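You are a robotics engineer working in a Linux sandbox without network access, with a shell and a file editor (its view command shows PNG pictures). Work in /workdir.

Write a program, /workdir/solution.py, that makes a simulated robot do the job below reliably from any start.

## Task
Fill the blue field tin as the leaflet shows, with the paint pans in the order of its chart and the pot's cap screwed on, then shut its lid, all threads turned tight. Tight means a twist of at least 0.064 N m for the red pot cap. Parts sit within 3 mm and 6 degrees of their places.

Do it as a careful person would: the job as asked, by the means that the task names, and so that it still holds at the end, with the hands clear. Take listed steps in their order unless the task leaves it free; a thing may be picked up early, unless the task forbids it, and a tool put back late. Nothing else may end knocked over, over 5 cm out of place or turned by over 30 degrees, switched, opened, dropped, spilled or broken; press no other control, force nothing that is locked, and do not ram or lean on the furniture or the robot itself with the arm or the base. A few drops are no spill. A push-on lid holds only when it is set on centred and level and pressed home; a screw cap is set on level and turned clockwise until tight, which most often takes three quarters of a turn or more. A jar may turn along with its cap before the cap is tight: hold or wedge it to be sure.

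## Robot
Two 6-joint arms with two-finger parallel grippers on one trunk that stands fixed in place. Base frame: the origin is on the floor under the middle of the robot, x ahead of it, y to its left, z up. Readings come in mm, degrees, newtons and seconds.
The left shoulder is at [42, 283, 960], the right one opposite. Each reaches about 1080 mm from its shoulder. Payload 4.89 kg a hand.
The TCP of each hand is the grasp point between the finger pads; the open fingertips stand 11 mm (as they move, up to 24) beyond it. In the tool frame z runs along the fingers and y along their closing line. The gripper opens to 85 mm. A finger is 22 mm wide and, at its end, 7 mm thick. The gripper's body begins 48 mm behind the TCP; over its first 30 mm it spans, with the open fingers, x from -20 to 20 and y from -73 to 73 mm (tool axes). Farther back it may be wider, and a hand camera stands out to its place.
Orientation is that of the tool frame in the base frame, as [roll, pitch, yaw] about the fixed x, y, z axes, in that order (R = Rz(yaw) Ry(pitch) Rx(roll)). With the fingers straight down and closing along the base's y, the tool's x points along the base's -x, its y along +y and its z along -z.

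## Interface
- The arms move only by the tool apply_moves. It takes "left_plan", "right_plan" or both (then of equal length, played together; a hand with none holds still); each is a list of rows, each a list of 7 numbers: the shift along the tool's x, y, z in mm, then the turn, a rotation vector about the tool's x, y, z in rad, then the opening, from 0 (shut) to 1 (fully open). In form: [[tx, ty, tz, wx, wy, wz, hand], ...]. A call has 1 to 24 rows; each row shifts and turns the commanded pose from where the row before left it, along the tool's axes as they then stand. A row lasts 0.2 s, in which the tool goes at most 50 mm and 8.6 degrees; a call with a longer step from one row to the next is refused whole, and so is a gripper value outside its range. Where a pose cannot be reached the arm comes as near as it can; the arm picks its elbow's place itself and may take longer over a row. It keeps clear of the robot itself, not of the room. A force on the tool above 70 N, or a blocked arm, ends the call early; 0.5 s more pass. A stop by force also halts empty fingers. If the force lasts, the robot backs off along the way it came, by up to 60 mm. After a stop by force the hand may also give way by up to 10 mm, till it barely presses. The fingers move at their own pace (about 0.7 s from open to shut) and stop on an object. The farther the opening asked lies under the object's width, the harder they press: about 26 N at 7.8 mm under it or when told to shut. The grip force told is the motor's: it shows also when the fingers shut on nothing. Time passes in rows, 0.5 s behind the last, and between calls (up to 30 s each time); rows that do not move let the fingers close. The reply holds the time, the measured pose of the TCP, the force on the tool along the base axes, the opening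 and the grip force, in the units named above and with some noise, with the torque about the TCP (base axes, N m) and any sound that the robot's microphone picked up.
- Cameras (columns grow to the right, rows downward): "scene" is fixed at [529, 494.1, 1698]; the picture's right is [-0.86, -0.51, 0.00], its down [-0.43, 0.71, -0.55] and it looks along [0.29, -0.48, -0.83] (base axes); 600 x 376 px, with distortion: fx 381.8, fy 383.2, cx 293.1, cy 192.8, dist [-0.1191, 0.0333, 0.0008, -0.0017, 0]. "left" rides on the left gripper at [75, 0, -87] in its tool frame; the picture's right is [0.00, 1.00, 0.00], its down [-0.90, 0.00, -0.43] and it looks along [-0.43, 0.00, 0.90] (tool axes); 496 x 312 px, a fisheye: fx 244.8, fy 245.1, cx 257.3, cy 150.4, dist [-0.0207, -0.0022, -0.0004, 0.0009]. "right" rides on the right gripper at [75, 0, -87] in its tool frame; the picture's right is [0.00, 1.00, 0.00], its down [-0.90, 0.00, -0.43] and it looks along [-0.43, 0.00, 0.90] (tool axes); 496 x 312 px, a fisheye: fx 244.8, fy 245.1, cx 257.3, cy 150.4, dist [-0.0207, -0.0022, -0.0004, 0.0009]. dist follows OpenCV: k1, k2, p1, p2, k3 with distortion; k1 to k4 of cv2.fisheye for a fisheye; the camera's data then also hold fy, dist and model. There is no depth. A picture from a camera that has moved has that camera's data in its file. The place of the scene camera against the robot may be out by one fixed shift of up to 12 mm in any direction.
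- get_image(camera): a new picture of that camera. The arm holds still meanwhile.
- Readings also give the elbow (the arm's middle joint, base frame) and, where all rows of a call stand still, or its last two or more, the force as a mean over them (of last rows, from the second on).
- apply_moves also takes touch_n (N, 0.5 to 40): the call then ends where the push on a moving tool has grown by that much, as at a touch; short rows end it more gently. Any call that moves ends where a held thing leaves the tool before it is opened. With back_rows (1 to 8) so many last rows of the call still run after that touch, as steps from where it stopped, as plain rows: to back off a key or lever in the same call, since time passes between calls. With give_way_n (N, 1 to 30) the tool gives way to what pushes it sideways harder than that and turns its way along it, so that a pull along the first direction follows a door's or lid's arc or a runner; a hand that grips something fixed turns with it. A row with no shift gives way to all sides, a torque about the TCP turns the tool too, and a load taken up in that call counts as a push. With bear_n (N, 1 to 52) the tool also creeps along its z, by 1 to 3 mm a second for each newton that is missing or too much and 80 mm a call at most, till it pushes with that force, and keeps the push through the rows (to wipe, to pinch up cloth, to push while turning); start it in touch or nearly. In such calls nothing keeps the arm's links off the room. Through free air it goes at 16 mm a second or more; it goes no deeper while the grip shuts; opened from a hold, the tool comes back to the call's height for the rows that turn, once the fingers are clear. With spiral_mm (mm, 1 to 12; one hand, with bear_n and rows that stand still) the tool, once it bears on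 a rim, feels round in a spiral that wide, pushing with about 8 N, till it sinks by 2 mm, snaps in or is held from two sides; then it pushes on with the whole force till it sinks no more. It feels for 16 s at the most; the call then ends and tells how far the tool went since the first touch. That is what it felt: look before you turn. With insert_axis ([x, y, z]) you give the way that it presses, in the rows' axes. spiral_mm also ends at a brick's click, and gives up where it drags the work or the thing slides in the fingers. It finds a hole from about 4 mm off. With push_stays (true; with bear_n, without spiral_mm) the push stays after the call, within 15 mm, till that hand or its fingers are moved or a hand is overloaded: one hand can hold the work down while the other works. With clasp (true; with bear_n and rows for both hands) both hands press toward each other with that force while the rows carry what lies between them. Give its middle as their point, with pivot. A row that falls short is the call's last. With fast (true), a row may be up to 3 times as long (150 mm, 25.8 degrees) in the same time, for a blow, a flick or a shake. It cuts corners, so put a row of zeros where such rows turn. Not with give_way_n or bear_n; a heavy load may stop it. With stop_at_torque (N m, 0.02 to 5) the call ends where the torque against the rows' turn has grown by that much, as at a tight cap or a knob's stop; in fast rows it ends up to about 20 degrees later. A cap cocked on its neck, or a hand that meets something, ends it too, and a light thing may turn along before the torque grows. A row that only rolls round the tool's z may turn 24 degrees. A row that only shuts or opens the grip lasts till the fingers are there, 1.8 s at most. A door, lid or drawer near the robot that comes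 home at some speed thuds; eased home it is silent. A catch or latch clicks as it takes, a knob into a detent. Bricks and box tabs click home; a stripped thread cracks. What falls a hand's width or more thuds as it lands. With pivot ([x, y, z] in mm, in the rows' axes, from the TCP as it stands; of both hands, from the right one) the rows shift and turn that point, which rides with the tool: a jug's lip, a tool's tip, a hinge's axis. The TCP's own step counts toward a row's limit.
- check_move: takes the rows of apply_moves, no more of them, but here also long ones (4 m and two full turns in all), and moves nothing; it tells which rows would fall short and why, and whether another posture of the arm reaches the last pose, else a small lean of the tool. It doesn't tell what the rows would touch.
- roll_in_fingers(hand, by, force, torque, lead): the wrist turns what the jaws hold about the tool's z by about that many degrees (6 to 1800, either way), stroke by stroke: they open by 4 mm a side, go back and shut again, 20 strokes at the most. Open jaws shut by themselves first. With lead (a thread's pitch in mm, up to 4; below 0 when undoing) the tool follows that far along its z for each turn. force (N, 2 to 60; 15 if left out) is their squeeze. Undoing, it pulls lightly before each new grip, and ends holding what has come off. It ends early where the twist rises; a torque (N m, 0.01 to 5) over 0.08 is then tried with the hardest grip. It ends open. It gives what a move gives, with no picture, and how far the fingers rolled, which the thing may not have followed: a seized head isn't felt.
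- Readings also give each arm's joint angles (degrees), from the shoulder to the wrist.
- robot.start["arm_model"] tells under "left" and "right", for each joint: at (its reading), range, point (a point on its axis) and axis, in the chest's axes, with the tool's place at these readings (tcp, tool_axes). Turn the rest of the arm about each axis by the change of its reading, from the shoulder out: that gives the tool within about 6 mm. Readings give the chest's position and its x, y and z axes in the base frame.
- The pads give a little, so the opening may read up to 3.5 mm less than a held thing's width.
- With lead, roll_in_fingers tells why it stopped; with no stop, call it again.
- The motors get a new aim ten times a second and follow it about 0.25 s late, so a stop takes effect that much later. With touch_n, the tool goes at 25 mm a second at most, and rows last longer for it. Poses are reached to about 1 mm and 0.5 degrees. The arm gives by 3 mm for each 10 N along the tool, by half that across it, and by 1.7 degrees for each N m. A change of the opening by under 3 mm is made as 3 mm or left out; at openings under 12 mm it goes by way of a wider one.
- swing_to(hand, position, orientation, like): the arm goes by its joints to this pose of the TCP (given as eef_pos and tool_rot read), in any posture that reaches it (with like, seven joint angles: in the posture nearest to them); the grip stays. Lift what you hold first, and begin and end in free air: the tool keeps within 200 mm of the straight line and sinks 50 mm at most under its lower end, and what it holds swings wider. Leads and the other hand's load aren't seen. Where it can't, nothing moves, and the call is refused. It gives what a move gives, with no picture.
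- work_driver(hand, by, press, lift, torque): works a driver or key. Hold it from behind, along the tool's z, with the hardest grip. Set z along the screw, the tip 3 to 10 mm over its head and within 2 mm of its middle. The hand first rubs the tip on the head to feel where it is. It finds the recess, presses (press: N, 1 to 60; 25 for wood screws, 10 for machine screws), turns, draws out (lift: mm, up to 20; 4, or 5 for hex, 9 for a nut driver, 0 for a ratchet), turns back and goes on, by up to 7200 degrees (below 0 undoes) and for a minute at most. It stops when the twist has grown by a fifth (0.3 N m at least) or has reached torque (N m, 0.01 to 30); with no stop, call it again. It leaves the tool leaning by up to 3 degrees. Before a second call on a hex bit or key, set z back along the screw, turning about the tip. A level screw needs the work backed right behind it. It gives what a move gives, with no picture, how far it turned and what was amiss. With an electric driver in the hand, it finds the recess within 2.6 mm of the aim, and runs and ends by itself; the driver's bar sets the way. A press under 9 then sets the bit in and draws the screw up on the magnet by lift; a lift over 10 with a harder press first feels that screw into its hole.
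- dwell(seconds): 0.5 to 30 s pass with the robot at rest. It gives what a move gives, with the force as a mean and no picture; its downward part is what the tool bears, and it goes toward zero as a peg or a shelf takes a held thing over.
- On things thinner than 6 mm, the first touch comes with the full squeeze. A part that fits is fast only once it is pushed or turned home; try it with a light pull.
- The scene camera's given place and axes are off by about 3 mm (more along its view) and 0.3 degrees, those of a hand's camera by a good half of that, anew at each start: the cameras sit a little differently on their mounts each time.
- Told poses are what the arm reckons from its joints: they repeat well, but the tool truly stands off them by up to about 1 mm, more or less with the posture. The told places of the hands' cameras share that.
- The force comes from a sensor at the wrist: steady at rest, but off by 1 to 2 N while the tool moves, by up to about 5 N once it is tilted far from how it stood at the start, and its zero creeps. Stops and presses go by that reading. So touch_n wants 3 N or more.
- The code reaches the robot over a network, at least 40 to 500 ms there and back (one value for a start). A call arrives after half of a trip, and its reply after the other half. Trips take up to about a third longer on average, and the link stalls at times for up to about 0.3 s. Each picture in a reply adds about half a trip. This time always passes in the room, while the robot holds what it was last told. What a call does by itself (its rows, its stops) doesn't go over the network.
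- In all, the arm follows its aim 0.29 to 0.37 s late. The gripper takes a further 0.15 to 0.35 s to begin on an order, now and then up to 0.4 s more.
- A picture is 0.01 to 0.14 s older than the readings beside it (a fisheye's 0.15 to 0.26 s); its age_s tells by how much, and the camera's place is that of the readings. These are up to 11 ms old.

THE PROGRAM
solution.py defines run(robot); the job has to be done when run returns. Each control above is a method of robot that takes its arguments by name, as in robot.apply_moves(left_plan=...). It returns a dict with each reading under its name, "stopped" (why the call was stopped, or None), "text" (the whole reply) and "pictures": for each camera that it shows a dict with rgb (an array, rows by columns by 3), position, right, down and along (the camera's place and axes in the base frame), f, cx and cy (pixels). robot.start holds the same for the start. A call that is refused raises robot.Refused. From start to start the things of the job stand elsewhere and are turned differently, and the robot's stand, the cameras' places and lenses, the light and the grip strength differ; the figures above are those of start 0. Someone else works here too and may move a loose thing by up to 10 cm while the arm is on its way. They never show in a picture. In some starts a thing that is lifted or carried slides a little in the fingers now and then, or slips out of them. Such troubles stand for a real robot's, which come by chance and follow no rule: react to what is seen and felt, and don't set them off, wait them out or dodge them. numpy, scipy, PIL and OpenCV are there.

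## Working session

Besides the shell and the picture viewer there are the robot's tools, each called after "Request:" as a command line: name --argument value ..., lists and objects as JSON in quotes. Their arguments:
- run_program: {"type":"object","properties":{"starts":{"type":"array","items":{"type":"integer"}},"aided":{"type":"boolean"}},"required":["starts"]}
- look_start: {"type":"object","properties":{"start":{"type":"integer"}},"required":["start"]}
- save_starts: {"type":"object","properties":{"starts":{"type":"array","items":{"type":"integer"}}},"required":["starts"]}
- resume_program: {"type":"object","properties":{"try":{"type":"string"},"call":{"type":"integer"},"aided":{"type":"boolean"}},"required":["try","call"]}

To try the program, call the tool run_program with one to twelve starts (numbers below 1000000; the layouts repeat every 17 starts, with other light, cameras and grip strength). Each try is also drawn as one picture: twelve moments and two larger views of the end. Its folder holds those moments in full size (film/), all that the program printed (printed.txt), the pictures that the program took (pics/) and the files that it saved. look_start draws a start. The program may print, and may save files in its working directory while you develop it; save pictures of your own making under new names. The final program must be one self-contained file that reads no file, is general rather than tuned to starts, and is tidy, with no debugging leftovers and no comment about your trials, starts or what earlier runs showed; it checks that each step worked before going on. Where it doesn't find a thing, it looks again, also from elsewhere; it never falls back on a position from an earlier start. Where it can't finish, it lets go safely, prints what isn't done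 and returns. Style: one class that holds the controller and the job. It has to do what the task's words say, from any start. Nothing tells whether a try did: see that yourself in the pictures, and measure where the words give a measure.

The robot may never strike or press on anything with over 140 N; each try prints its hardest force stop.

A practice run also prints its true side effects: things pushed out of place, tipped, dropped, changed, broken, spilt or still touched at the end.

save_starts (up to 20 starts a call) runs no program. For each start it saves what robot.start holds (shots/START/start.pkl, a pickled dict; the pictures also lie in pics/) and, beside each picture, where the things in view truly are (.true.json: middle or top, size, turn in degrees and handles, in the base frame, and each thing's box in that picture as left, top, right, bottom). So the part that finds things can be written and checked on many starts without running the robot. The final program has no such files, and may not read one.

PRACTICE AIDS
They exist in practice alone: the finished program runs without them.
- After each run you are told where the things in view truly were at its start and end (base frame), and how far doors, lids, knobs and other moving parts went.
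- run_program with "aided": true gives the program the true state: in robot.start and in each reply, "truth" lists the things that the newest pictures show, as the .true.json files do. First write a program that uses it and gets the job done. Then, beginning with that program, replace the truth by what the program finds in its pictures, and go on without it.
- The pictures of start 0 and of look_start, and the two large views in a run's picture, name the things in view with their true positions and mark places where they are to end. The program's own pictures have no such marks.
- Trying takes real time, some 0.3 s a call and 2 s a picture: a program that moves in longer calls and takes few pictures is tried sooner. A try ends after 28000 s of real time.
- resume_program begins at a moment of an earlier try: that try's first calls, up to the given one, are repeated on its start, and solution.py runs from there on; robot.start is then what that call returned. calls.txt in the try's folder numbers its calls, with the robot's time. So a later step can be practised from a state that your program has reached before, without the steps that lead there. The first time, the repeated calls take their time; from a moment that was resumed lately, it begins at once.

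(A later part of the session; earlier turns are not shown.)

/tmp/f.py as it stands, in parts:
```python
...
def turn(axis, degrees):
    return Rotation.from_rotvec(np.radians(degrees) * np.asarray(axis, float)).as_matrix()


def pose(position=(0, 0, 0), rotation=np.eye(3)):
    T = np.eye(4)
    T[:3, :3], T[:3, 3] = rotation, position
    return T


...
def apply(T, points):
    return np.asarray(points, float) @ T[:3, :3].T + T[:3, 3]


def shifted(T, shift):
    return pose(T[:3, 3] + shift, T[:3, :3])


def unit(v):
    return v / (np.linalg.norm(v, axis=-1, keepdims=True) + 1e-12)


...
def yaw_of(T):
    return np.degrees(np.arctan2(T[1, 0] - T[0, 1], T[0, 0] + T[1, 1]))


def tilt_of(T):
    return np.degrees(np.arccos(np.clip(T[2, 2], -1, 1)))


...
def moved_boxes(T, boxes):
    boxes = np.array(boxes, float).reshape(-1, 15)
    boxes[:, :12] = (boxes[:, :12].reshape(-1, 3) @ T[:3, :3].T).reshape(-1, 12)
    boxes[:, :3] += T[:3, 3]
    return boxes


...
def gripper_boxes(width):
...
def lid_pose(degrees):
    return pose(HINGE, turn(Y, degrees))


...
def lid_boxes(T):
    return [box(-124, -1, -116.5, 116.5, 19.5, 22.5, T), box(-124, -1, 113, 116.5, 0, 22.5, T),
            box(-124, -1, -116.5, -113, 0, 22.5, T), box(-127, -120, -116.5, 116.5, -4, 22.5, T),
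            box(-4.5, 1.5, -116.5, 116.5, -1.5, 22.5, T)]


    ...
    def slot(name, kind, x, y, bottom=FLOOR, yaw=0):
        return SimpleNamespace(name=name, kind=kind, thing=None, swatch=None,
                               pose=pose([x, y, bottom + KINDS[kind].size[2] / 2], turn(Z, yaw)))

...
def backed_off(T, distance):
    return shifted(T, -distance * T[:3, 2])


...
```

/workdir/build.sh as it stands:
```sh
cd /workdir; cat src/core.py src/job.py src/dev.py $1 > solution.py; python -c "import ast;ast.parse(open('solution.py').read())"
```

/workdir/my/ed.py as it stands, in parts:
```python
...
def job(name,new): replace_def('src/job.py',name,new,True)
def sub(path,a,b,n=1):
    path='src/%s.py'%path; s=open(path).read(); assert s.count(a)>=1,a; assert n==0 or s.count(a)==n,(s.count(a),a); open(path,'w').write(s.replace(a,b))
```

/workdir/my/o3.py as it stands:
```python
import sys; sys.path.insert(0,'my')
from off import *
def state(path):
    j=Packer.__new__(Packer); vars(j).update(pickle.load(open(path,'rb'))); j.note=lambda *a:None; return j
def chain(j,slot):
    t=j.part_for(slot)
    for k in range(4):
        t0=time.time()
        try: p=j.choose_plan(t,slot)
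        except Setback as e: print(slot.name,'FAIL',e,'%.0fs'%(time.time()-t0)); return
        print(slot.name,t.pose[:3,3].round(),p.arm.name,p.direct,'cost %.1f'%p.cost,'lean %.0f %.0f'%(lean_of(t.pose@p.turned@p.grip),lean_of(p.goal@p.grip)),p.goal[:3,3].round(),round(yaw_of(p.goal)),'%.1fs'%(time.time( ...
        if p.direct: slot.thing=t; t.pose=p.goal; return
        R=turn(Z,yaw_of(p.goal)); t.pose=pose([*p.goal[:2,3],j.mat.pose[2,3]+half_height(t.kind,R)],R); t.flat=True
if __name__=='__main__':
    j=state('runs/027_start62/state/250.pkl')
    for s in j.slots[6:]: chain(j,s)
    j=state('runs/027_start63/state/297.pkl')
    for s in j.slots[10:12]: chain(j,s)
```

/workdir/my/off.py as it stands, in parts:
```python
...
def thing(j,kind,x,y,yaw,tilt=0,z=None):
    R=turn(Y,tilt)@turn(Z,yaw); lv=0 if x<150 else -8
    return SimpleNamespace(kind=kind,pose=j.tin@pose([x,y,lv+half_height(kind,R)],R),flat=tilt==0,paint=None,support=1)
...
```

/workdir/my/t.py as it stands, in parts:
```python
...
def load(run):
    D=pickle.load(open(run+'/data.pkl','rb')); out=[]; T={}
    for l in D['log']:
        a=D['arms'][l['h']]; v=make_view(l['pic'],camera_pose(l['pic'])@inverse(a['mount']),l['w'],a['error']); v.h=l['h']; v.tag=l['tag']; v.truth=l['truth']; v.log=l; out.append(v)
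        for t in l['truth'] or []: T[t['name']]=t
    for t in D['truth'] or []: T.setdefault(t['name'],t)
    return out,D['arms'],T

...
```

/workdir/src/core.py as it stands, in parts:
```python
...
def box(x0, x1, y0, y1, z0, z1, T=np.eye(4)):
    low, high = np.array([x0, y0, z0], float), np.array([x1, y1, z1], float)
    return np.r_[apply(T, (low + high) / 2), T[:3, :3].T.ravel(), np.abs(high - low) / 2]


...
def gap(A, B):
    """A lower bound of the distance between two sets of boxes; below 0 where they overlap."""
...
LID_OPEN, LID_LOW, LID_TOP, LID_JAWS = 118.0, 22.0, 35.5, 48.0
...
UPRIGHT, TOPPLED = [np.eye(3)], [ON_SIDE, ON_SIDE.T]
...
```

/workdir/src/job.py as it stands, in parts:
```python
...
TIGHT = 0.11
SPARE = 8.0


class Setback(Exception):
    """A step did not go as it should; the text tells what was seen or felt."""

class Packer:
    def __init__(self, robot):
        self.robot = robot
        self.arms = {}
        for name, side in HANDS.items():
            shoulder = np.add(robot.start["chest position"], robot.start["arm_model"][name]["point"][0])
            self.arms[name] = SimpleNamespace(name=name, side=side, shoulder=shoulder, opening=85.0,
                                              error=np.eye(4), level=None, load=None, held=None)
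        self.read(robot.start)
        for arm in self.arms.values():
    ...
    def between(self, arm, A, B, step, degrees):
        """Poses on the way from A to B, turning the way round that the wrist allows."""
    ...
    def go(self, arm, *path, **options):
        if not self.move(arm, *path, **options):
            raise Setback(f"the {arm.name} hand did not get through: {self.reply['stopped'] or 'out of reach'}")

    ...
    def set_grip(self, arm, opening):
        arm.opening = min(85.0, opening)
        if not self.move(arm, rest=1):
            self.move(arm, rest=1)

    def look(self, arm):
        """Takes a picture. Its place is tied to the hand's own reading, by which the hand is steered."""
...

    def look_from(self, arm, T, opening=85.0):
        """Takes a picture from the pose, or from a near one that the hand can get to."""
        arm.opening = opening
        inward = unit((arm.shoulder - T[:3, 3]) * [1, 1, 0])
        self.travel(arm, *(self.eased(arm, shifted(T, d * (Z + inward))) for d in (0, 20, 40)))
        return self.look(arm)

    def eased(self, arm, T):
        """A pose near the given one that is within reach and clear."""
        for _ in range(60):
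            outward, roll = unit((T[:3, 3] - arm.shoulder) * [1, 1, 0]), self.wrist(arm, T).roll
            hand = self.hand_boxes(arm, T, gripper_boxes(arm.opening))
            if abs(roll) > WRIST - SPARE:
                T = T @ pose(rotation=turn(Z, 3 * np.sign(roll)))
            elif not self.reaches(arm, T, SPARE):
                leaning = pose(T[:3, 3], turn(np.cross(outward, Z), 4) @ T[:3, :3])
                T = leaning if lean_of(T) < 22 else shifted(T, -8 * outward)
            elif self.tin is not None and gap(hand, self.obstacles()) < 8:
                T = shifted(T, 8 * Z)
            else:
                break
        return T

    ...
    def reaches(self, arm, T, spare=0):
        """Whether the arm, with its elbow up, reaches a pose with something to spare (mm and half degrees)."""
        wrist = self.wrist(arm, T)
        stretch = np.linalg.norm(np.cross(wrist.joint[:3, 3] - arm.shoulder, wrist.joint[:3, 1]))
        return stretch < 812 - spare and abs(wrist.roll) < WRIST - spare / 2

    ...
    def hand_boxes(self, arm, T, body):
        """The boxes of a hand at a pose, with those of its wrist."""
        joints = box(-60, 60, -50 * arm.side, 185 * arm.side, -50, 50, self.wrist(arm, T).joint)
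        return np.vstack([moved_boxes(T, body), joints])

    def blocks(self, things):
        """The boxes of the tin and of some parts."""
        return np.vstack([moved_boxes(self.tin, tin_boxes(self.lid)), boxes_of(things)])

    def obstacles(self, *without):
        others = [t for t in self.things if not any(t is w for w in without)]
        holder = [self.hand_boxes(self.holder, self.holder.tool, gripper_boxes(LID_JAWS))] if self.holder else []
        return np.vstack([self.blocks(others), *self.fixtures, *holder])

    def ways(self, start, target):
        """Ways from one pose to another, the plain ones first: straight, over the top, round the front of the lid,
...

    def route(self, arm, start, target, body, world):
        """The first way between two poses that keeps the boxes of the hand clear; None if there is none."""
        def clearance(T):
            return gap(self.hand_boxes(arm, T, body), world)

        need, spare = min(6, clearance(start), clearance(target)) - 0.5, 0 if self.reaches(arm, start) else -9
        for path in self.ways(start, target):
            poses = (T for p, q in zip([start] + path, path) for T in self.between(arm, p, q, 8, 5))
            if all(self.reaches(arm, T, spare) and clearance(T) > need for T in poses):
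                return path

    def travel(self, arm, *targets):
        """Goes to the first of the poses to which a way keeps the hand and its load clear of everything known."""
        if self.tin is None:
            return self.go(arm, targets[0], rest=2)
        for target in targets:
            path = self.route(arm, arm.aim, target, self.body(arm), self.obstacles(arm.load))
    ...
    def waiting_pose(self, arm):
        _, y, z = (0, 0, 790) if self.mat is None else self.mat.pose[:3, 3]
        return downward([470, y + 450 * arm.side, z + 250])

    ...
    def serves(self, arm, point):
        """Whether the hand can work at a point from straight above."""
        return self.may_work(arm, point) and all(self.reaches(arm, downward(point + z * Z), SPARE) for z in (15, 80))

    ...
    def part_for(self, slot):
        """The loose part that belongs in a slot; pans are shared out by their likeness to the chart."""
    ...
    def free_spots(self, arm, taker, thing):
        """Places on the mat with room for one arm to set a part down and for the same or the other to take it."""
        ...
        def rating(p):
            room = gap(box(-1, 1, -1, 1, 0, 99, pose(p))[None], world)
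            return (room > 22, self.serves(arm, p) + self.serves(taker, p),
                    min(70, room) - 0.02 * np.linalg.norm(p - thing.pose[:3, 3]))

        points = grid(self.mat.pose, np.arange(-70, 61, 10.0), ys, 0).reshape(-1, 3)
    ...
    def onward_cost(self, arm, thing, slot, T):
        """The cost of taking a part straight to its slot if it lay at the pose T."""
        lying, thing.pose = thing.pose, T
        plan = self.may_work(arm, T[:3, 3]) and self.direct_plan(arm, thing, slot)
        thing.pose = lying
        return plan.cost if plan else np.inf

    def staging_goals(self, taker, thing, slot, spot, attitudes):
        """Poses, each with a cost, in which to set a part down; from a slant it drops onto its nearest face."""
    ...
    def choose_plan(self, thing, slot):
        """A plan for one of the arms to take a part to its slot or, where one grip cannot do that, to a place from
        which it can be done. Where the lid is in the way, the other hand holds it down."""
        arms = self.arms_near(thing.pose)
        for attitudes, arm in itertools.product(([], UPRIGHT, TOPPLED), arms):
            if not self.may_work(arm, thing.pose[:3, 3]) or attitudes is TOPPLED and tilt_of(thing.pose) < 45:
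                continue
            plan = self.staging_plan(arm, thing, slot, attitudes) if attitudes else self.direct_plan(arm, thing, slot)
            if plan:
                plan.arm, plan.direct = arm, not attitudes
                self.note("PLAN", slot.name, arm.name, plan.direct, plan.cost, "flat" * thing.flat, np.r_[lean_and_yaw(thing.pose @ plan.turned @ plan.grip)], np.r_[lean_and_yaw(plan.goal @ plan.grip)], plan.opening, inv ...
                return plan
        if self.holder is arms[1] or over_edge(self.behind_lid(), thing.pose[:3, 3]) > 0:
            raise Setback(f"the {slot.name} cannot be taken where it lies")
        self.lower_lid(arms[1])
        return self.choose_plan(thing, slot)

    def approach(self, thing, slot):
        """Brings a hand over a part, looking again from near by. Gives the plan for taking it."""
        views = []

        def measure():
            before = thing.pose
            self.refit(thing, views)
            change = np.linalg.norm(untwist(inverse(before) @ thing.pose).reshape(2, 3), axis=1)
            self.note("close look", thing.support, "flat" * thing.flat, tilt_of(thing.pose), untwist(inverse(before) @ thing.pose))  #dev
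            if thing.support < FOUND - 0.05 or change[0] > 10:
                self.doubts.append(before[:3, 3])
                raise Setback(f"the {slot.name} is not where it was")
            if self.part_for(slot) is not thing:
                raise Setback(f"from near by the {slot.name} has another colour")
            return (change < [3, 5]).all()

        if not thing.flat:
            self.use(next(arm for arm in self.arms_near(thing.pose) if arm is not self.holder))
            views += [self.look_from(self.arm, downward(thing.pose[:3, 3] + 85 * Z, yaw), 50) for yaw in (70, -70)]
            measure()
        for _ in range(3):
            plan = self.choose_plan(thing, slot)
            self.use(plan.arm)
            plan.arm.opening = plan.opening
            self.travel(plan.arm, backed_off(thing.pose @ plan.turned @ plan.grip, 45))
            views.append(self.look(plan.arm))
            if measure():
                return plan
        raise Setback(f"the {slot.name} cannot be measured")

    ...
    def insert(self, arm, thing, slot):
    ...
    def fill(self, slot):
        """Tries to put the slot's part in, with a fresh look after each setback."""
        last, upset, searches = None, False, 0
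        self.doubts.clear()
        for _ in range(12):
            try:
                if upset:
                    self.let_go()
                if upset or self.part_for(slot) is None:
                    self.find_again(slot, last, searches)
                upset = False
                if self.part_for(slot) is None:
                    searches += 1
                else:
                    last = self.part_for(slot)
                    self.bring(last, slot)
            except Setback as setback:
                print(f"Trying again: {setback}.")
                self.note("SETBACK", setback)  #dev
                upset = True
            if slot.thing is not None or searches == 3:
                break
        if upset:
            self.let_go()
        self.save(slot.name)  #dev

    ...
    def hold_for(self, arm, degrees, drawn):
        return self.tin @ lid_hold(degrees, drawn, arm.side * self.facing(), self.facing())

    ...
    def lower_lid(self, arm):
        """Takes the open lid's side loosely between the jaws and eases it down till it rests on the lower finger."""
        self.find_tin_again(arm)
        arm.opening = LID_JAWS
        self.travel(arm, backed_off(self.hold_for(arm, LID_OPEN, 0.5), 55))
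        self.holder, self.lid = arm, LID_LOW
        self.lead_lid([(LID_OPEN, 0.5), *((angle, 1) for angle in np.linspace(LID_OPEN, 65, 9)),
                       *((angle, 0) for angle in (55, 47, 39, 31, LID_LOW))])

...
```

```bash
cd /workdir; grep -n -A14 "def travel" my/src_before_e19/job.py; sed -i 's/target=L\[153\]\[.tool.\]; start=j.waiting_pose(a); body=gripper_boxes(44)/target=L[153]["tool"]; start=j.waiting_pose(a); body=gripper_boxes(85)/' my/o12.py; python my/o12.py | sed -n 1,26p; cat my/e19.py | head -80
```

```text
198:    def travel(self, arm, *targets):
199-        """Goes to the first of the poses to which a way keeps the hand and its load clear of everything known."""
200-        if self.tin is None:
201-            return self.go(arm, targets[0], rest=2)
202-        body = gripper_boxes(max(arm.opening, arm.width))
203-        if arm.load:
204-            body = np.vstack([body, moved_boxes(arm.held, KINDS[arm.load.kind].box)])
205-        for target in targets:
206-            path = self.route(arm, arm.aim, target, body, self.obstacles(arm.load))
207-            if path:
208-                return self.go(arm, *path, step=30 if arm.load else 40, rest=2)
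209-        raise Setback(f"the {arm.name} hand has no free way")
210-
211-    def use(self, arm):
212-        """Makes room for one arm and takes over the height of the mat as that arm has felt it."""
[array([788., 143., 892.]), array([787., 155., 823.])]
[ 488. -422. 1001.] [ 1.  0. -0. -5.] 239 3 394
[ 505. -389.  995.] [  1.   0.  -0. -10.] 223 2 384
[ 523. -356.  988.] [  2.   0.  -0. -15.] 201 2 371
[ 541. -322.  982.] [  2.   0.  -0. -20.] 182 1 356
[ 558. -289.  976.] [  3.   0.  -0. -24.] 152 1 340
[ 576. -256.  969.] [  3.   0.  -0. -29.] 130 0 321
[ 594. -223.  963.] [  4.   0.  -0. -34.] 114 0 301
[ 611. -189.  956.] [  4.   0.  -0. -39.] 99 0 279
[ 629. -156.  950.] [  5.   0.  -0. -44.] 84 0 256
[ 647. -123.  944.] [  5.   0.  -0. -49.] 69 0 232
[664. -90. 937.] [  6.   0.  -0. -54.] 55 0 207
[682. -56. 931.] [  6.   0.  -0. -59.] 40 0 180
[700. -23. 924.] [  7.   0.  -0. -64.] 25 0 153
[717.  10. 918.] [  7.   0.  -0. -68.] 17 0 125
[735.  43. 911.] [  8.   1.  -0. -73.] 31 0 96
[753.  77. 905.] [  9.   1.  -0. -78.] 22 4 67
[770. 110. 899.] [  9.   1.  -0. -83.] 10 4 37
[788. 143. 892.] [ 10.   1.  -0. -88.] 20 9 6
[787. 149. 858.] [ 10.   1.  -0. -88.] 20 10 10
[787. 155. 823.] [ 10.   1.  -0. -88.] 3 10 11
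---- back
12.396487737520935 [785.7 162.4 787.7] [ 10.    0.4  -0.  -87.8]
[(0, (np.float64(2.8), 10)), (6, (np.float64(2.8), 10)), (12, (np.float64(2.8), 10)), (20, (np.float64(2.8), 10)), (30, (np.float64(2.8), 10)), (45, (np.float64(6.1), 10))]
(np.float64(3.5), 10)
(np.float64(10.3), 10)
import sys; sys.path.insert(0,'my')
from ed import *
core('make_view','''
def make_view(picture, tool, mount, width, error):
    """A picture with what is needed to measure in it. `error` is how far the camera sits off its told mount."""
    rgb = np.asarray(picture["rgb"])
    smooth = cv2.GaussianBlur(rgb.astype(np.float32), (0, 0), 0.6)
    view = SimpleNamespace(
        image=np.dstack([smooth, smooth.min(2)]), tool=tool, mount=mount, camera=tool @ error @ mount,
        dist=np.array(picture["dist"]), focal=np.array([picture["f"], picture["fy"]]),
        centre=np.array([picture["cx"], picture["cy"]]))
    rows, columns = np.indices(rgb.shape[:2])
    view.frame = (np.hypot(columns - view.centre[0], rows - view.centre[1]) < view.focal[0]).astype(np.float32)
    view.frame[rows > view.centre[1] + 0.54 * view.focal[1]] = 0
    view.frame[:3] = view.frame[-3:] = view.frame[:, :3] = view.frame[:, -3:] = 0
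    view.mask = masked(view, moved_boxes(tool, gripper_boxes(width)[:8]), view.frame)
    return view
''')
sub('core','view.camera = view.tool @ error @ inverse(view.tool) @ view.told','view.camera = view.tool @ error @ view.mount')
job('look','''
    def look(self, arm):
        """Takes a picture. Its place is tied to the hand's own reading, by which the hand is steered."""
        picture = self.robot.get_image(camera=arm.name)["pictures"][arm.name]
        tool = pose(arm.tool[:3, 3], (camera_pose(picture) @ inverse(arm.mount))[:3, :3])
        view = make_view(picture, tool, arm.mount, arm.width, arm.error)
        view.mat = self.mat and mat_colour(view, self.mat, self.blocks(self.things))
        self.log(arm, picture)  #dev
        return view
''')
sub('dev','mount=arm.mount,','mount=arm.mount, tool=arm.tool,')
```

```bash
cd /workdir; cat > my/o13.py <<'E'
import sys; sys.path.insert(0,'my')
from o3 import *
L=pickle.load(open('runs/034_start147/log.pkl','rb'))
j=state('runs/034_start147/state/494.pkl'); a=j.arms['right']
t=j.part_for(j.slots[6]); t.pose=[T for k,T,h in L[153]['things'] if k=='pan' and T[2,3]<767][0]; j.tin=L[153]['tin']
print(j.tin.round(2))
target=L[153]['tool']; start=j.waiting_pose(a)
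path=j.route(a,start,target,gripper_boxes(85),j.obstacles()); print([p[:3,3].round() for p in path])
lid=moved_boxes(j.tin,lid_boxes(lid_pose(118)))
for T in j.between(a,start,path[0],8,5)[50:]:
    print(T[:3,3].round(),[round(gap(j.hand_boxes(a,T,gripper_boxes(w)),lid),1) for w in (85,44)])
E
python my/o13.py
```

```text
[[ -1.   -0.    0.  865. ]
 [  0.   -1.   -0.  -15.6]
 [  0.   -0.    1.  757.2]
 [  0.    0.    0.    1. ]]
[array([788., 143., 892.]), array([787., 155., 823.])]
[ 659. -100.  939.] [np.float64(59.4), np.float64(55.9)]
[662. -94. 938.] [np.float64(56.3), np.float64(52.9)]
[666. -87. 937.] [np.float64(53.2), np.float64(49.9)]
[670. -80. 935.] [np.float64(50.1), np.float64(47.0)]
[673. -73. 934.] [np.float64(47.0), np.float64(44.0)]
[677. -66. 933.] [np.float64(43.9), np.float64(41.0)]
[681. -59. 931.] [np.float64(40.8), np.float64(38.0)]
[684. -52. 930.] [np.float64(37.7), np.float64(35.0)]
[688. -45. 928.] [np.float64(34.7), np.float64(32.1)]
[692. -38. 927.] [np.float64(31.6), np.float64(29.1)]
[695. -31. 926.] [np.float64(28.5), np.float64(26.1)]
[699. -24. 924.] [np.float64(25.4), np.float64(23.2)]
[703. -17. 923.] [np.float64(22.4), np.float64(20.2)]
[707. -10. 922.] [np.float64(19.3), np.float64(17.3)]
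[710.  -3. 920.] [np.float64(16.3), np.float64(14.3)]
[714.   4. 919.] [np.float64(14.1), np.float64(11.3)]
[718.  11. 918.] [np.float64(17.1), np.float64(8.4)]
[721.  18. 916.] [np.float64(20.0), np.float64(5.5)]
[725.  25. 915.] [np.float64(23.0), np.float64(2.5)]
[729.  32. 914.] [np.float64(25.9), np.float64(3.0)]
[732.  39. 912.] [np.float64(28.8), np.float64(5.9)]
[736.  46. 911.] [np.float64(31.7), np.float64(8.7)]
[740.  53. 910.] [np.float64(31.3), np.float64(11.5)]
[744.  60. 908.] [np.float64(28.7), np.float64(9.9)]
[747.  67. 907.] [np.float64(26.0), np.float64(7.2)]
[751.  73. 906.] [np.float64(23.4), np.float64(4.5)]
[755.  80. 904.] [np.float64(20.7), np.float64(1.7)]
[758.  87. 903.] [np.float64(18.1), np.float64(-1.0)]
[762.  94. 902.] [np.float64(15.4), np.float64(-3.7)]
[766. 101. 900.] [np.float64(12.8), np.float64(-6.4)]
[769. 108. 899.] [np.float64(10.1), np.float64(-6.9)]
[773. 115. 898.] [np.float64(7.5), np.float64(0.2)]
[777. 122. 896.] [np.float64(7.4), np.float64(3.6)]
[780. 129. 895.] [np.float64(12.2), np.float64(5.7)]
[784. 136. 894.] [np.float64(12.7), np.float64(12.7)]
[788. 143. 892.] [np.float64(19.9), np.float64(19.9)]
```

```bash
cd /workdir; cp -r src my/src_before_e22; cat my/ed.py; cat > my/o14.py <<'E'
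import sys; sys.path.insert(0,'my')
from o3 import *
j=state('runs/034_start147/state/208.pkl')
print(j.tin.round(1)); print(j.mat.pose.round(1), j.mat.half)
for t in j.things: print(t.kind,t.pose[:3,3].round(),round(yaw_of(t.pose)),round(tilt_of(t.pose)),t.flat)
s=j.slots[6]; t=j.part_for(s)
for arm,taker in (('left','left'),('left','right')):
    a,b=j.arms[arm],j.arms[taker]
    print(arm,taker, j.serves(a,apply(j.tin,s.pose[:3,3])), j.serves(b,apply(j.tin,s.pose[:3,3])))
    for p in j.free_spots(a,b,t):
        print(p.round(), j.serves(a,p), j.serves(b,p), [round(j.onward_cost(b,t,s,pose(p+6.5*Z,turn(Z,y))),1) for y in range(0,180,30)])
E
python my/o14.py; cat my/off.py
```

```text
import re
def replace_def(path, name, new, method=False):
    s=open(path).read(); ind='    ' if method else ''
    m=re.search(r'^%sdef %s\(.*?(?=^\n*(?:%s)(?:def |class |# ----|[A-Z_]+(?:, [A-Z_]+)* = )|\Z)'%(ind,name,ind+'|' if method else ''),s,re.S|re.M) if False else None
    i=s.index('\n%sdef %s('%(ind,name))+1
    lines=s[i:].split('\n'); n=1
    while n<len(lines) and (lines[n]=='' or lines[n].startswith(ind+' ')): n+=1
    while lines[n-1]=='': n-=1
    j=i+len('\n'.join(lines[:n]))
    open(path,'w').write(s[:i]+new.strip('\n')+s[j:])
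def core(name,new): replace_def('src/core.py',name,new)
def job(name,new): replace_def('src/job.py',name,new,True)
def sub(path,a,b,n=1):
    path='src/%s.py'%path; s=open(path).read(); assert s.count(a)>=1,a; assert n==0 or s.count(a)==n,(s.count(a),a); open(path,'w').write(s.replace(a,b))
[[ -1.   -0.    0.  864.7]
 [  0.   -1.   -0.  -16.3]
 [  0.   -0.    1.  757.3]
 [  0.    0.    0.    1. ]]
[[  1.   -0.    0.  826. ]
 [  0.    1.   -0.   -5.3]
 [ -0.    0.    1.  757.3]
 [  0.    0.    0.    1. ]] [112.6 370.2]
brush [903. 234. 768.] 90 1 True
dish [822. 346. 765.] 3 0 True
pan [765. 311. 764.] 123 0 True
pan [760. 199. 764.] 93 0 True
pan [838.   6. 768.] 179 0 True
pan [734. 382. 758.] 135 7 False
sponge [881. 392. 758.] 38 0 True
pan [837. -62. 768.] -1 0 True
pan [838. -17. 768.] -1 0 True
pan [ 820. -346.  764.] 34 0 True
pot [ 780. -291.  769.] 95 0 True
pan [ 721. -396.  756.] 138 0 True
pan [837. -39. 768.] -1 0 True
pan [837. -85. 768.] -1 0 True
pan [ 794. -163.  764.] 15 0 True
pan [838.  28. 768.] -1 0 True
cap [ 897. -381.  762.] 117 31 False
left left False False
[825. 255. 757.] True True [inf, inf, inf, inf, inf, inf]
[825. 215. 757.] True True [inf, inf, inf, inf, inf, inf]
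[825. 175. 757.] True True [inf, inf, inf, inf, inf, inf]
[845. 285. 757.] True True [inf, inf, inf, inf, inf, inf]
left right False True
[765. 144. 757.] True True [inf, inf, inf, inf, inf, inf]
[ 887. -205.  757.] False True [np.float64(3.9), np.float64(3.7), np.float64(3.6), np.float64(3.4), np.float64(3.6), np.float64(3.7)]
[ 867. -235.  757.] False True [np.float64(3.9), np.float64(3.7), np.float64(3.6), np.float64(3.4), np.float64(3.6), np.float64(3.7)]
[ 887. -265.  757.] False True [np.float64(3.9), np.float64(3.7), np.float64(3.6), np.float64(3.4), np.float64(3.6), np.float64(3.7)]
import sys,pickle,time,glob; sys.path.insert(0,'.')
from solution import *
def load(path):
    j=Packer.__new__(Packer); vars(j).update(pickle.load(open(path,'rb'))); j.lid=getattr(j,'lid',118.0); j.doubts=[]; j.holder=None
    slope=j.mat.pose@pose([j.mat.half[0]+16,0,-8],turn(Y,-52)); j.leaflet=[box(-5,320,480,20,-60,5,slope)]; j.fixtures[2]=j.leaflet[0]
    def go(arm,*path,**k):
        arm.aim=arm.tool=path[-1]; arm.width=arm.opening; j.paths.append(len(path))
    def play(arm,poses,**k):
        arm.aim=arm.tool=poses[-1]; arm.width=arm.opening; bad=[i for i,T in enumerate(poses) if not j.reaches(arm,T)]
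        if bad: print('UNREACHABLE',bad)
    j.play=play; j.track_tin=lambda *a:True
    j.paths=[]; j.go=go; j.look=lambda arm:None; j.note=lambda *a:None
    return j
def thing(j,kind,x,y,yaw,tilt=0,z=None):
    R=turn(Y,tilt)@turn(Z,yaw); lv=0 if x<150 else -8
    return SimpleNamespace(kind=kind,pose=j.tin@pose([x,y,lv+half_height(kind,R)],R),flat=tilt==0,paint=None,support=1)
def attempt(j,t,slot):
    j.things.append(t); t0=time.time()
    try:
        p=j.choose_plan(t,slot); T=t.pose@p.turned@p.grip
        out='%s direct %s cost %.1f lean %s yaw %.0f w %.0f goal lean %.0f'%(p.arm.name,p.direct,p.cost,lean_and_yaw(T)[0].round(),lean_and_yaw(T)[1],p.width,lean_of(p.goal@p.grip))
        a=p.arm; a.aim=a.tool=j.waiting_pose(a); a.opening=p.opening; j.paths=[]
        j.travel(a,backed_off(T,45)); a.aim=shifted(T,35*Z); a.load=t; a.held=inverse(p.grip); a.width=a.opening=p.width
        try: j.travel(a,shifted(p.goal@p.grip,34*Z))
        finally: a.load=None
        out+=' paths %s'%j.paths
    except Setback as e: out=locals().get('out','')+' FAIL '+str(e)
    j.things=[x for x in j.things if x is not t]; return out+' (%.0fs)'%(time.time()-t0)
if __name__=='__main__':
    j=load('runs/021_start37/state/252.pkl')
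    for a in j.arms.values(): a.aim=a.tool=j.waiting_pose(a)
    j.take_stock=lambda *a:None
    look=j.look_from
    def lf(a,T,*k):
        look(a,T,*k); print(a.name,apply(inverse(j.tin),a.aim[:3,3]).round(),lean_of(a.aim).round(),apply(inverse(j.tin),(a.aim@a.mount)[:3,3]).round(),j.paths[-1])
    j.look_from=lf
    j.search_behind()
    print(attempt(j,thing(j,'pan',165,-37,110,33),j.slots[5]))
    for yaw in (0,45): print(attempt(j,thing(j,'pan',180,-10,yaw,0),j.slots[5]))
    print(attempt(j,thing(j,'pan',120,50,30,0),j.slots[5]),j.holder.name); j.search_behind()
    j.open_lid()
    j=load('runs/021_start42/state/190.pkl'); j.things=[t for t in j.things if over_edge(j.behind_lid(),t.pose[:3,3])>0]
    for a in j.arms.values(): a.aim=a.tool=j.waiting_pose(a)
    print(attempt(j,thing(j,'pan',160,-134,63,23),j.slots[5]),bool(j.holder)); print(attempt(j,thing(j,'cap',160,-78,0,24),j.slots[4]),bool(j.holder))
```

```bash
cd /workdir; nproc; cat > my/o15.py <<'E'
import sys; sys.path.insert(0,'my')
from o3 import *
from multiprocessing import Pool
j=state(sys.argv[1]); s=j.slots[int(sys.argv[2])]; t=j.part_for(s)
a,b=j.arms['left'],j.arms['right']
world=np.vstack([j.blocks([x for x in j.things if x is not t]),*j.fixtures[2:]])
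def f(xy):
    p=apply(j.mat.pose,[*xy,0]); room=gap(box(-1,1,-1,1,0,99,pose(p))[None],world)
    if room<18: return '      .      '
    goals=j.staging_goals(b,t,s,p,UPRIGHT)
    plan=goals and j.plan(a,t,goals,True)
    return '%2.0f %s%s %6s '%(min(99,room),'L'*int(j.serves(a,p)) or '-','R'*int(j.serves(b,p)) or '-','%.0f'%plan.cost if plan else 'onw' if not goals else 'no')
xs=np.arange(-90,61,20); ys=[*range(-260,-130,20),*range(120,240,20)]
with Pool(4) as P: out=P.map(f,[(x,y) for y in ys for x in xs])
print('     '+''.join('%8d     '%x for x in xs))
for k,y in enumerate(ys): print('%4d '%y+''.join(out[k*len(xs):(k+1)*len(xs)]))
E
sh build.sh; time python my/o15.py runs/034_start147/state/208.pkl 6
```

```text
2
Still running in the background as job /tmp/bash_jobs.1000/7b1fdd633150 (pid 10900).
```

```bash
cat /tmp/bash_jobs.1000/7b1fdd633150/stdout /tmp/bash_jobs.1000/7b1fdd633150/stderr
```

```text
2
          -90          -70          -50          -30          -10           10           30           50     
-260 25 -R     10       .            .            .      22 -R     16 42 -R     23 62 -R     no 76 -R     no 
-240 32 -R      8 30 -R     10 28 -R     12 27 -R     12 27 -R     13 44 -R     16 63 -R     no 83 -R     no 
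-220 52 -R      8 49 -R      8 48 -R     10 47 -R     12 47 -R     12 47 -R     13 65 -R     no 71 -R     no 
-200 50 -R      9 30 -R     10 29 -R     10 32 -R     11 37 -R     12 42 -R     13 47 -R     15 65 -R     no 
-180 45 -R     no 25 -R     no       .            .            .      25 -R     12 45 -R     13 51 -R     17 
-160 33 LR     20 20 -R     51       .            .            .      25 -R     14 32 -R     13 31 -R     14 
-140       .            .            .            .            .            .            .            .      
 120       .            .            .            .            .            .            .            .      
 140 31 LR     46 32 LR     46 32 L-     44 33 L-     44 33 L-     41 33 L-     41 34 L-     41 20 L-     41 
 160 28 LR      8 28 LR     44 29 L-     42 30 L-     42 44 L-     41 53 L-     41 34 L-     41 20 L-     41 
 180       .            .            .      24 L-     41 44 L-     41 54 L-     41 34 L-     41       .      
 200       .            .            .      25 L-     41 45 L-     41 54 L-     41 34 L-     41       .      
 220       .            .            .      26 L-     41 46 L-     41 55 L-     41 35 L-     41 21 L-     41 

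real	12m16.450s
user	23m56.678s
sys	0m0.251s
```

```bash
cd /workdir; cat > my/e22.py <<'E'
import sys; sys.path.insert(0,'my')
from ed import *
job('look_from','''
    def look_from(self, arm, T, opening=85.0):
        """Takes a picture from the pose, or from a near one that the hand can get to."""
        inward = unit((arm.shoulder - T[:3, 3]) * [1, 1, 0])
        self.travel(arm, *(self.eased(arm, shifted(T, d * (Z + inward)), opening) for d in (0, 20, 40)), opening=opening)
        return self.look(arm)
'''.replace('''        self.travel(arm, *(self.eased(arm, shifted(T, d * (Z + inward)), opening) for d in (0, 20, 40)), opening=opening)
''','''        places = (self.eased(arm, shifted(T, d * (Z + inward)), opening) for d in (0, 20, 40))
        self.travel(arm, *places, opening=opening)
'''))
sub('job','''    def eased(self, arm, T):
        """A pose near the given one that is within reach and clear."""
''','''    def eased(self, arm, T, opening):
        """A pose near the given one that is within reach, with room for the fingers to open and close."""
        body = np.vstack([gripper_boxes(width) for width in np.linspace(15, opening, 4)])
''')
sub('job','''            hand = self.hand_boxes(arm, T, gripper_boxes(arm.opening))
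''','')
sub('job','elif self.tin is not None and gap(hand, self.obstacles()) < 8:','elif self.tin is not None and gap(self.hand_boxes(arm, T, body), self.obstacles()) < 8:')
job('route','''
    def route(self, arm, start, target, body, world):
        """The first way between two poses that keeps the boxes of the hand clear; None if there is none. Only near
        an end that is tight itself may the way be as tight."""
        def clearance(T):
            return gap(self.hand_boxes(arm, T, body), world)

        def need(T):
            return min([ROOM] + [room for end, room in ends if np.linalg.norm(T[:3, 3] - end) < 90]) - 0.5

        ends, spare = [(T[:3, 3], clearance(T)) for T in (start, target)], 0 if self.reaches(arm, start) else -9
        for path in self.ways(start, target):
            poses = (T for p, q in zip([start] + path, path) for T in self.between(arm, p, q, 8, 5))
            if all(self.reaches(arm, T, spare) and clearance(T) > need(T) for T in poses):
                return path
''')
job('travel','''
    def travel(self, arm, *targets, opening=None):
        """Goes to the first of the poses to which a way keeps the hand and its load clear of everything known.
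        For a new opening, the fingers close before they set out or open once they are there."""
        opening = opening or arm.opening
        if opening < arm.opening:
            self.set_grip(arm, opening)
        paths = (self.route(arm, arm.aim, T, self.body(arm), self.obstacles(arm.load)) for T in targets)
        path = targets[:1] if self.tin is None else next(filter(None, paths), None)
        if path is None:
            raise Setback(f"the {arm.name} hand has no free way")
        self.go(arm, *path, step=30 if arm.load else 40, rest=2)
        if opening > arm.opening:
            self.set_grip(arm, opening)
''')
sub('job','SPARE = 8.0\n','SPARE = 8.0\nROOM = 7.0\n')
sub('job','''            plan.arm.opening = plan.opening
            self.travel(plan.arm, backed_off(thing.pose @ plan.turned @ plan.grip, 45))
''','''            self.travel(plan.arm, backed_off(thing.pose @ plan.turned @ plan.grip, 45), opening=plan.opening)
''')
sub('job','''        arm.opening = LID_JAWS
        self.travel(arm, backed_off(self.hold_for(arm, LID_OPEN, 0.5), 55))
''','''        self.travel(arm, backed_off(self.hold_for(arm, LID_OPEN, 0.5), 55), opening=LID_JAWS)
''')
sub('job','''            return (room > 22, self.serves(arm, p) + self.serves(taker, p),
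                    min(70, room) - 0.02 * np.linalg.norm(p - thing.pose[:3, 3]))
''','''            too_far = max(0, np.linalg.norm((p - arm.shoulder)[:2]) - 845)
            return (room > 22, self.serves(taker, p), self.serves(arm, p),
                    min(70, room) - 0.5 * too_far - 0.02 * np.linalg.norm(p - thing.pose[:3, 3]))
''')
sub('job','''class Packer:
''','''class Impasse(Setback):
    """There is no way to do a step as things stand."""


class Packer:
''')
sub('job','raise Setback(f"the {slot.name} cannot be taken where it lies")','raise Impasse(f"the {slot.name} cannot be taken where it lies")')
sub('job','''                upset = True
            if slot.thing''','''                upset, searches = True, searches + isinstance(setback, Impasse)
            if slot.thing''')
E
python my/e22.py && sh build.sh && grep -n "arm.opening = \|\.opening =" src/job.py; cat > my/o16.py <<'E'
import sys; sys.path.insert(0,'my')
from o3 import *
j=state('runs/034_start147/state/208.pkl')
for s in j.slots[6:]: chain(j,s)
E
timeout 550 python my/o16.py
```

```text
111:        arm.opening = min(85.0, opening)
1012:        arm.opening = 0
paint pan 7 [734. 382. 758.] left False cost 8.2 lean 8 10 [ 757. -226.  764.] -120 127.3s
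paint pan 7 [ 757. -226.  764.] right True cost 3.6 lean 0 0 [891. -85. 768.] -1 0.2s
paint pan 8 [ 820. -346.  764.] right True cost 0.7 lean 0 0 [891. -63. 768.] -1 0.1s
paint pan 9 [765. 311. 764.] left True cost 12.5 lean 30 30 [891. -40. 768.] -1 0.3s
paint pan 10 [ 794. -163.  764.] right True cost 9.7 lean 20 20 [892. -17. 768.] 179 0.5s
paint pan 11 [ 721. -396.  756.] right True cost 13.2 lean 20 20 [892.   5. 768.] -1 0.3s
paint pan 12 [760. 199. 764.] left True cost 11.2 lean 10 10 [892.  28. 768.] -1 0.3s
sponge [881. 392. 758.] left False cost 19.4 lean 0 0 [755. 154. 765.] -120 24.3s
sponge [755. 154. 765.] right True cost 15.1 lean 30 30 [ 893. -115.  769.] -1 1.0s
dish [822. 346. 765.] left True cost 3.5 lean 0 0 [895.  71. 768.] -1 0.5s
pot [ 780. -291.  769.] right True cost 6.5 lean 10 10 [837.  71. 773.] -1 0.6s
cap [ 897. -381.  762.] right False cost 5.1 lean 21 10 [755. 194. 763.] -90 42.1s
cap [755. 194. 763.] left True cost 0.0 lean 0 0 [837.  71. 788.] -91 0.2s
brush [903. 234. 768.] left True cost 7.7 lean 9 10 [865. -28. 778.] -91 0.5s
```

```bash
cd /workdir; for r in runs/034_*; do echo "== $r"; grep -E "check brush|check cap| lid |SETBACK" $r/notes.txt | cut -c1-110 | tail -7; grep " step " $r/notes.txt | tail -1 | cut -c1-120; done; python - <<'E'
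import re,glob,numpy as np
n=0;m=0
for r in sorted(glob.glob('/workdir/runs/034_*')):
    L=[l for l in open(r+'/notes.txt') if ' pressed ' in l]; C=[l for l in open(r+'/notes.txt') if ' PLAN ' in l]
    print(r[-8:],len(L),len(C))
E
```

```text
== runs/034_start103
 403   838 p95  SETBACK the pot is not where it was
 494  1037 p111 check cap 0.98 [ 0.1 -0.3  0.  -0.   0.   0. ]
 505  1060 p116 check cap 0.89 [-0.1 -0.5  0.3 -2.5  1.5  0. ]
 528  1106 p121 check brush 0.85 [-0.1 -0.  -0.6 -0.   0.   0. ]
 543  1158 p122 lid 0.32
 488  1028 p109 step 54.70 [-2.5 -1.5  6.9] [-1. -8. 11.] -1.00
== runs/034_start110
 537  1072 p119 check cap 0.97 [ 0.  -0.  -0.1  0.   0.  -0. ]
 548  1093 p124 check cap 0.96 [-0.  -0.   0.2  0.   0.  -0. ]
 572  1137 p129 check brush 0.85 [-0.3  0.1  0.2 -0.  -0.   0.1]
 587  1184 p130 lid 0.31
 531  1064 p117 step 61.50 [-0.9 -1.4  8.9] [11. 29. 13.] 1.00
== runs/034_start117
 317   636 p77  SETBACK the paint pan 12 is not where it was
 477   975 p108 check cap 0.97 [ 0.1  0.1 -0.3  0.   0.   0. ]
 488   996 p113 check cap 0.96 [-0.2 -0.3  0.5  0.   0.  -0. ]
 516  1048 p118 check brush 0.84 [-1.   0.  -0.8 -0.   0.   0.2]
 530  1094 p119 lid 0.35
 471   965 p106 step 58.10 [-1.2 -1.   7. ] [-4. 19. 11.] -2.00
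== runs/034_start131
 451   763 p99  check cap 0.97 [-0.1 -0.4 -0.3 -0.  -0.  -0. ]
 462   781 p104 check cap 0.98 [-0.1 -0.3 -0.2  0.  -0.  -0. ]
 486   820 p109 check brush 0.85 [-0.4 -0.  -0.2 -0.   0.   0.1]
 500   861 p110 lid -0.03
 445   755 p97  step 57.60 [-0.7 -1.2  8. ] [-2. 21. 13.] 1.00
== runs/034_start132
 182   333 p42  SETBACK the left hand did not get through: stopped in row 6 (left hand): the held thing left t
 575  1127 p123 check cap 0.98 [-0.  -0.2 -0.3  0.  -0.   0. ]
 586  1148 p128 check cap 0.96 [-0.  -0.2 -0.4  0.  -0.   0. ]
 613  1197 p133 check brush 0.89 [ 0.6 -0.1  0.1  0.  -0.  -0. ]
 628  1245 p134 lid 0.02
 569  1117 p121 step 50.50 [-1.3  1.5  7.6] [-4. -2. 19.] 2.00
== runs/034_start133
 574   951 p116 check cap 0.97 [ 0.1 -0.2 -0.2 -0.  -0.  -0. ]
 585   969 p121 check cap 0.93 [-0.1 -0.2 -0.2 -0.  -0.  -0. ]
 609  1007 p126 check brush 0.84 [ 0.  -0.  -0.2 -0.   0.9  0. ]
 624  1052 p127 lid 0.16
 568   944 p114 step 60.90 [-2.2 -1.9  9.2] [ 7. 13. 13.] 0.00
== runs/034_start134
 463   789 p101 check cap 0.96 [-0.1 -0.3 -0.1 -0.   0.  -0. ]
 474   807 p106 check cap 0.95 [-0.1 -0.2 -0.2 -0.   0.  -0. ]
 498   848 p111 check brush 0.86 [-0.3  0.1 -0.1  0.   0.8  0.3]
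 512   889 p112 lid 0.22
 457   781 p99  step 60.80 [-1.7 -1.   7.9] [ 5.  1. 15.] 3.00
== runs/034_start135
 557   994 p113 check cap 0.94 [-0.1 -0.  -0.5 -0.   0.  -0. ]
 568  1013 p118 check cap 0.95 [ 0.1  0.1  0.2 -0.  -0.   0. ]
 591  1057 p123 check brush 0.85 [-0.3 -0.1 -0.3 -0.   0.  -0.2]
 606  1104 p124 lid 0.23
 551   983 p111 step -47.20 [-1.5 -0.5  9.1] [-17.  18.   9.] -3.00
== runs/034_start136
 319   586 p79  SETBACK the paint pan 10 cannot be taken where it lies
 419   812 p106 SETBACK the left hand did not get through: stopped in row 6 (left hand): the held thing left t
 441   860 p114 SETBACK the left hand did not get through: stopped in row 14 (left hand): the held thing left 
 580  1150 p138 check cap 0.97 [ 0.1 -0.1 -0.3  0.  -0.  -0. ]
 591  1168 p143 check cap 0.94 [-0.2 -0.1 -0.2 -0.   0.   0. ]
 615  1208 p148 check brush 0.82 [ 0.1 -0.5 -0.2 -0.   0.  -0.1]
 630  1254 p149 lid 0.25
 574  1142 p136 step 59.60 [-2.1 -0.7  7.7] [-2.  9. 15.] 2.00
== runs/034_start137
 462   775 p99  check cap 0.98 [ 0.1  0.1 -0.5  0.   0.  -0. ]
 473   793 p104 check cap 0.93 [ 0.   0.1  0.1 -0.   0.  -0. ]
 497   831 p109 check brush 0.85 [-1.  -0.   0.  -0.   0.9  0.1]
 512   877 p110 lid -0.23
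 456   765 p97  step -52.60 [-1.2  0.2  7.5] [-7. 13. 12.] -1.00
== runs/034_start138
 175   302 p45  SETBACK the paint pan 6 is not where it was
 474   818 p106 check cap 0.97 [-0.1 -0.1 -0.3 -0.  -0.  -0. ]
 485   837 p111 check cap 0.96 [-0.2 -0.2  0.2 -0.   0.  -0. ]
 508   875 p116 check brush 0.85 [-1.1 -0.2 -0.1 -0.   0.9 -0. ]
 523   920 p117 lid 0.11
 468   811 p104 step 63.10 [-1.8 -0.9  7.7] [-2. 15. 13.] -1.00
== runs/034_start147
 901  2584 p284 SETBACK the dish cannot be taken where it lies
 915  2633 p290 SETBACK the dish cannot be taken where it lies
 929  2681 p296 SETBACK the dish cannot be taken where it lies
 943  2726 p302 SETBACK the dish cannot be taken where it lies
 957  2773 p308 SETBACK the dish cannot be taken where it lies
 971  2821 p314 SETBACK the dish cannot be taken where it lies
 985  2869 p320 SETBACK the dish cannot be taken where it lies
start103 17 19
start110 17 19
start117 17 18
start131 17 17
start132 20 21
start133 27 19
start134 17 17
start135 25 18
start136 17 21
start137 17 17
start138 17 18
start147 13 19
```

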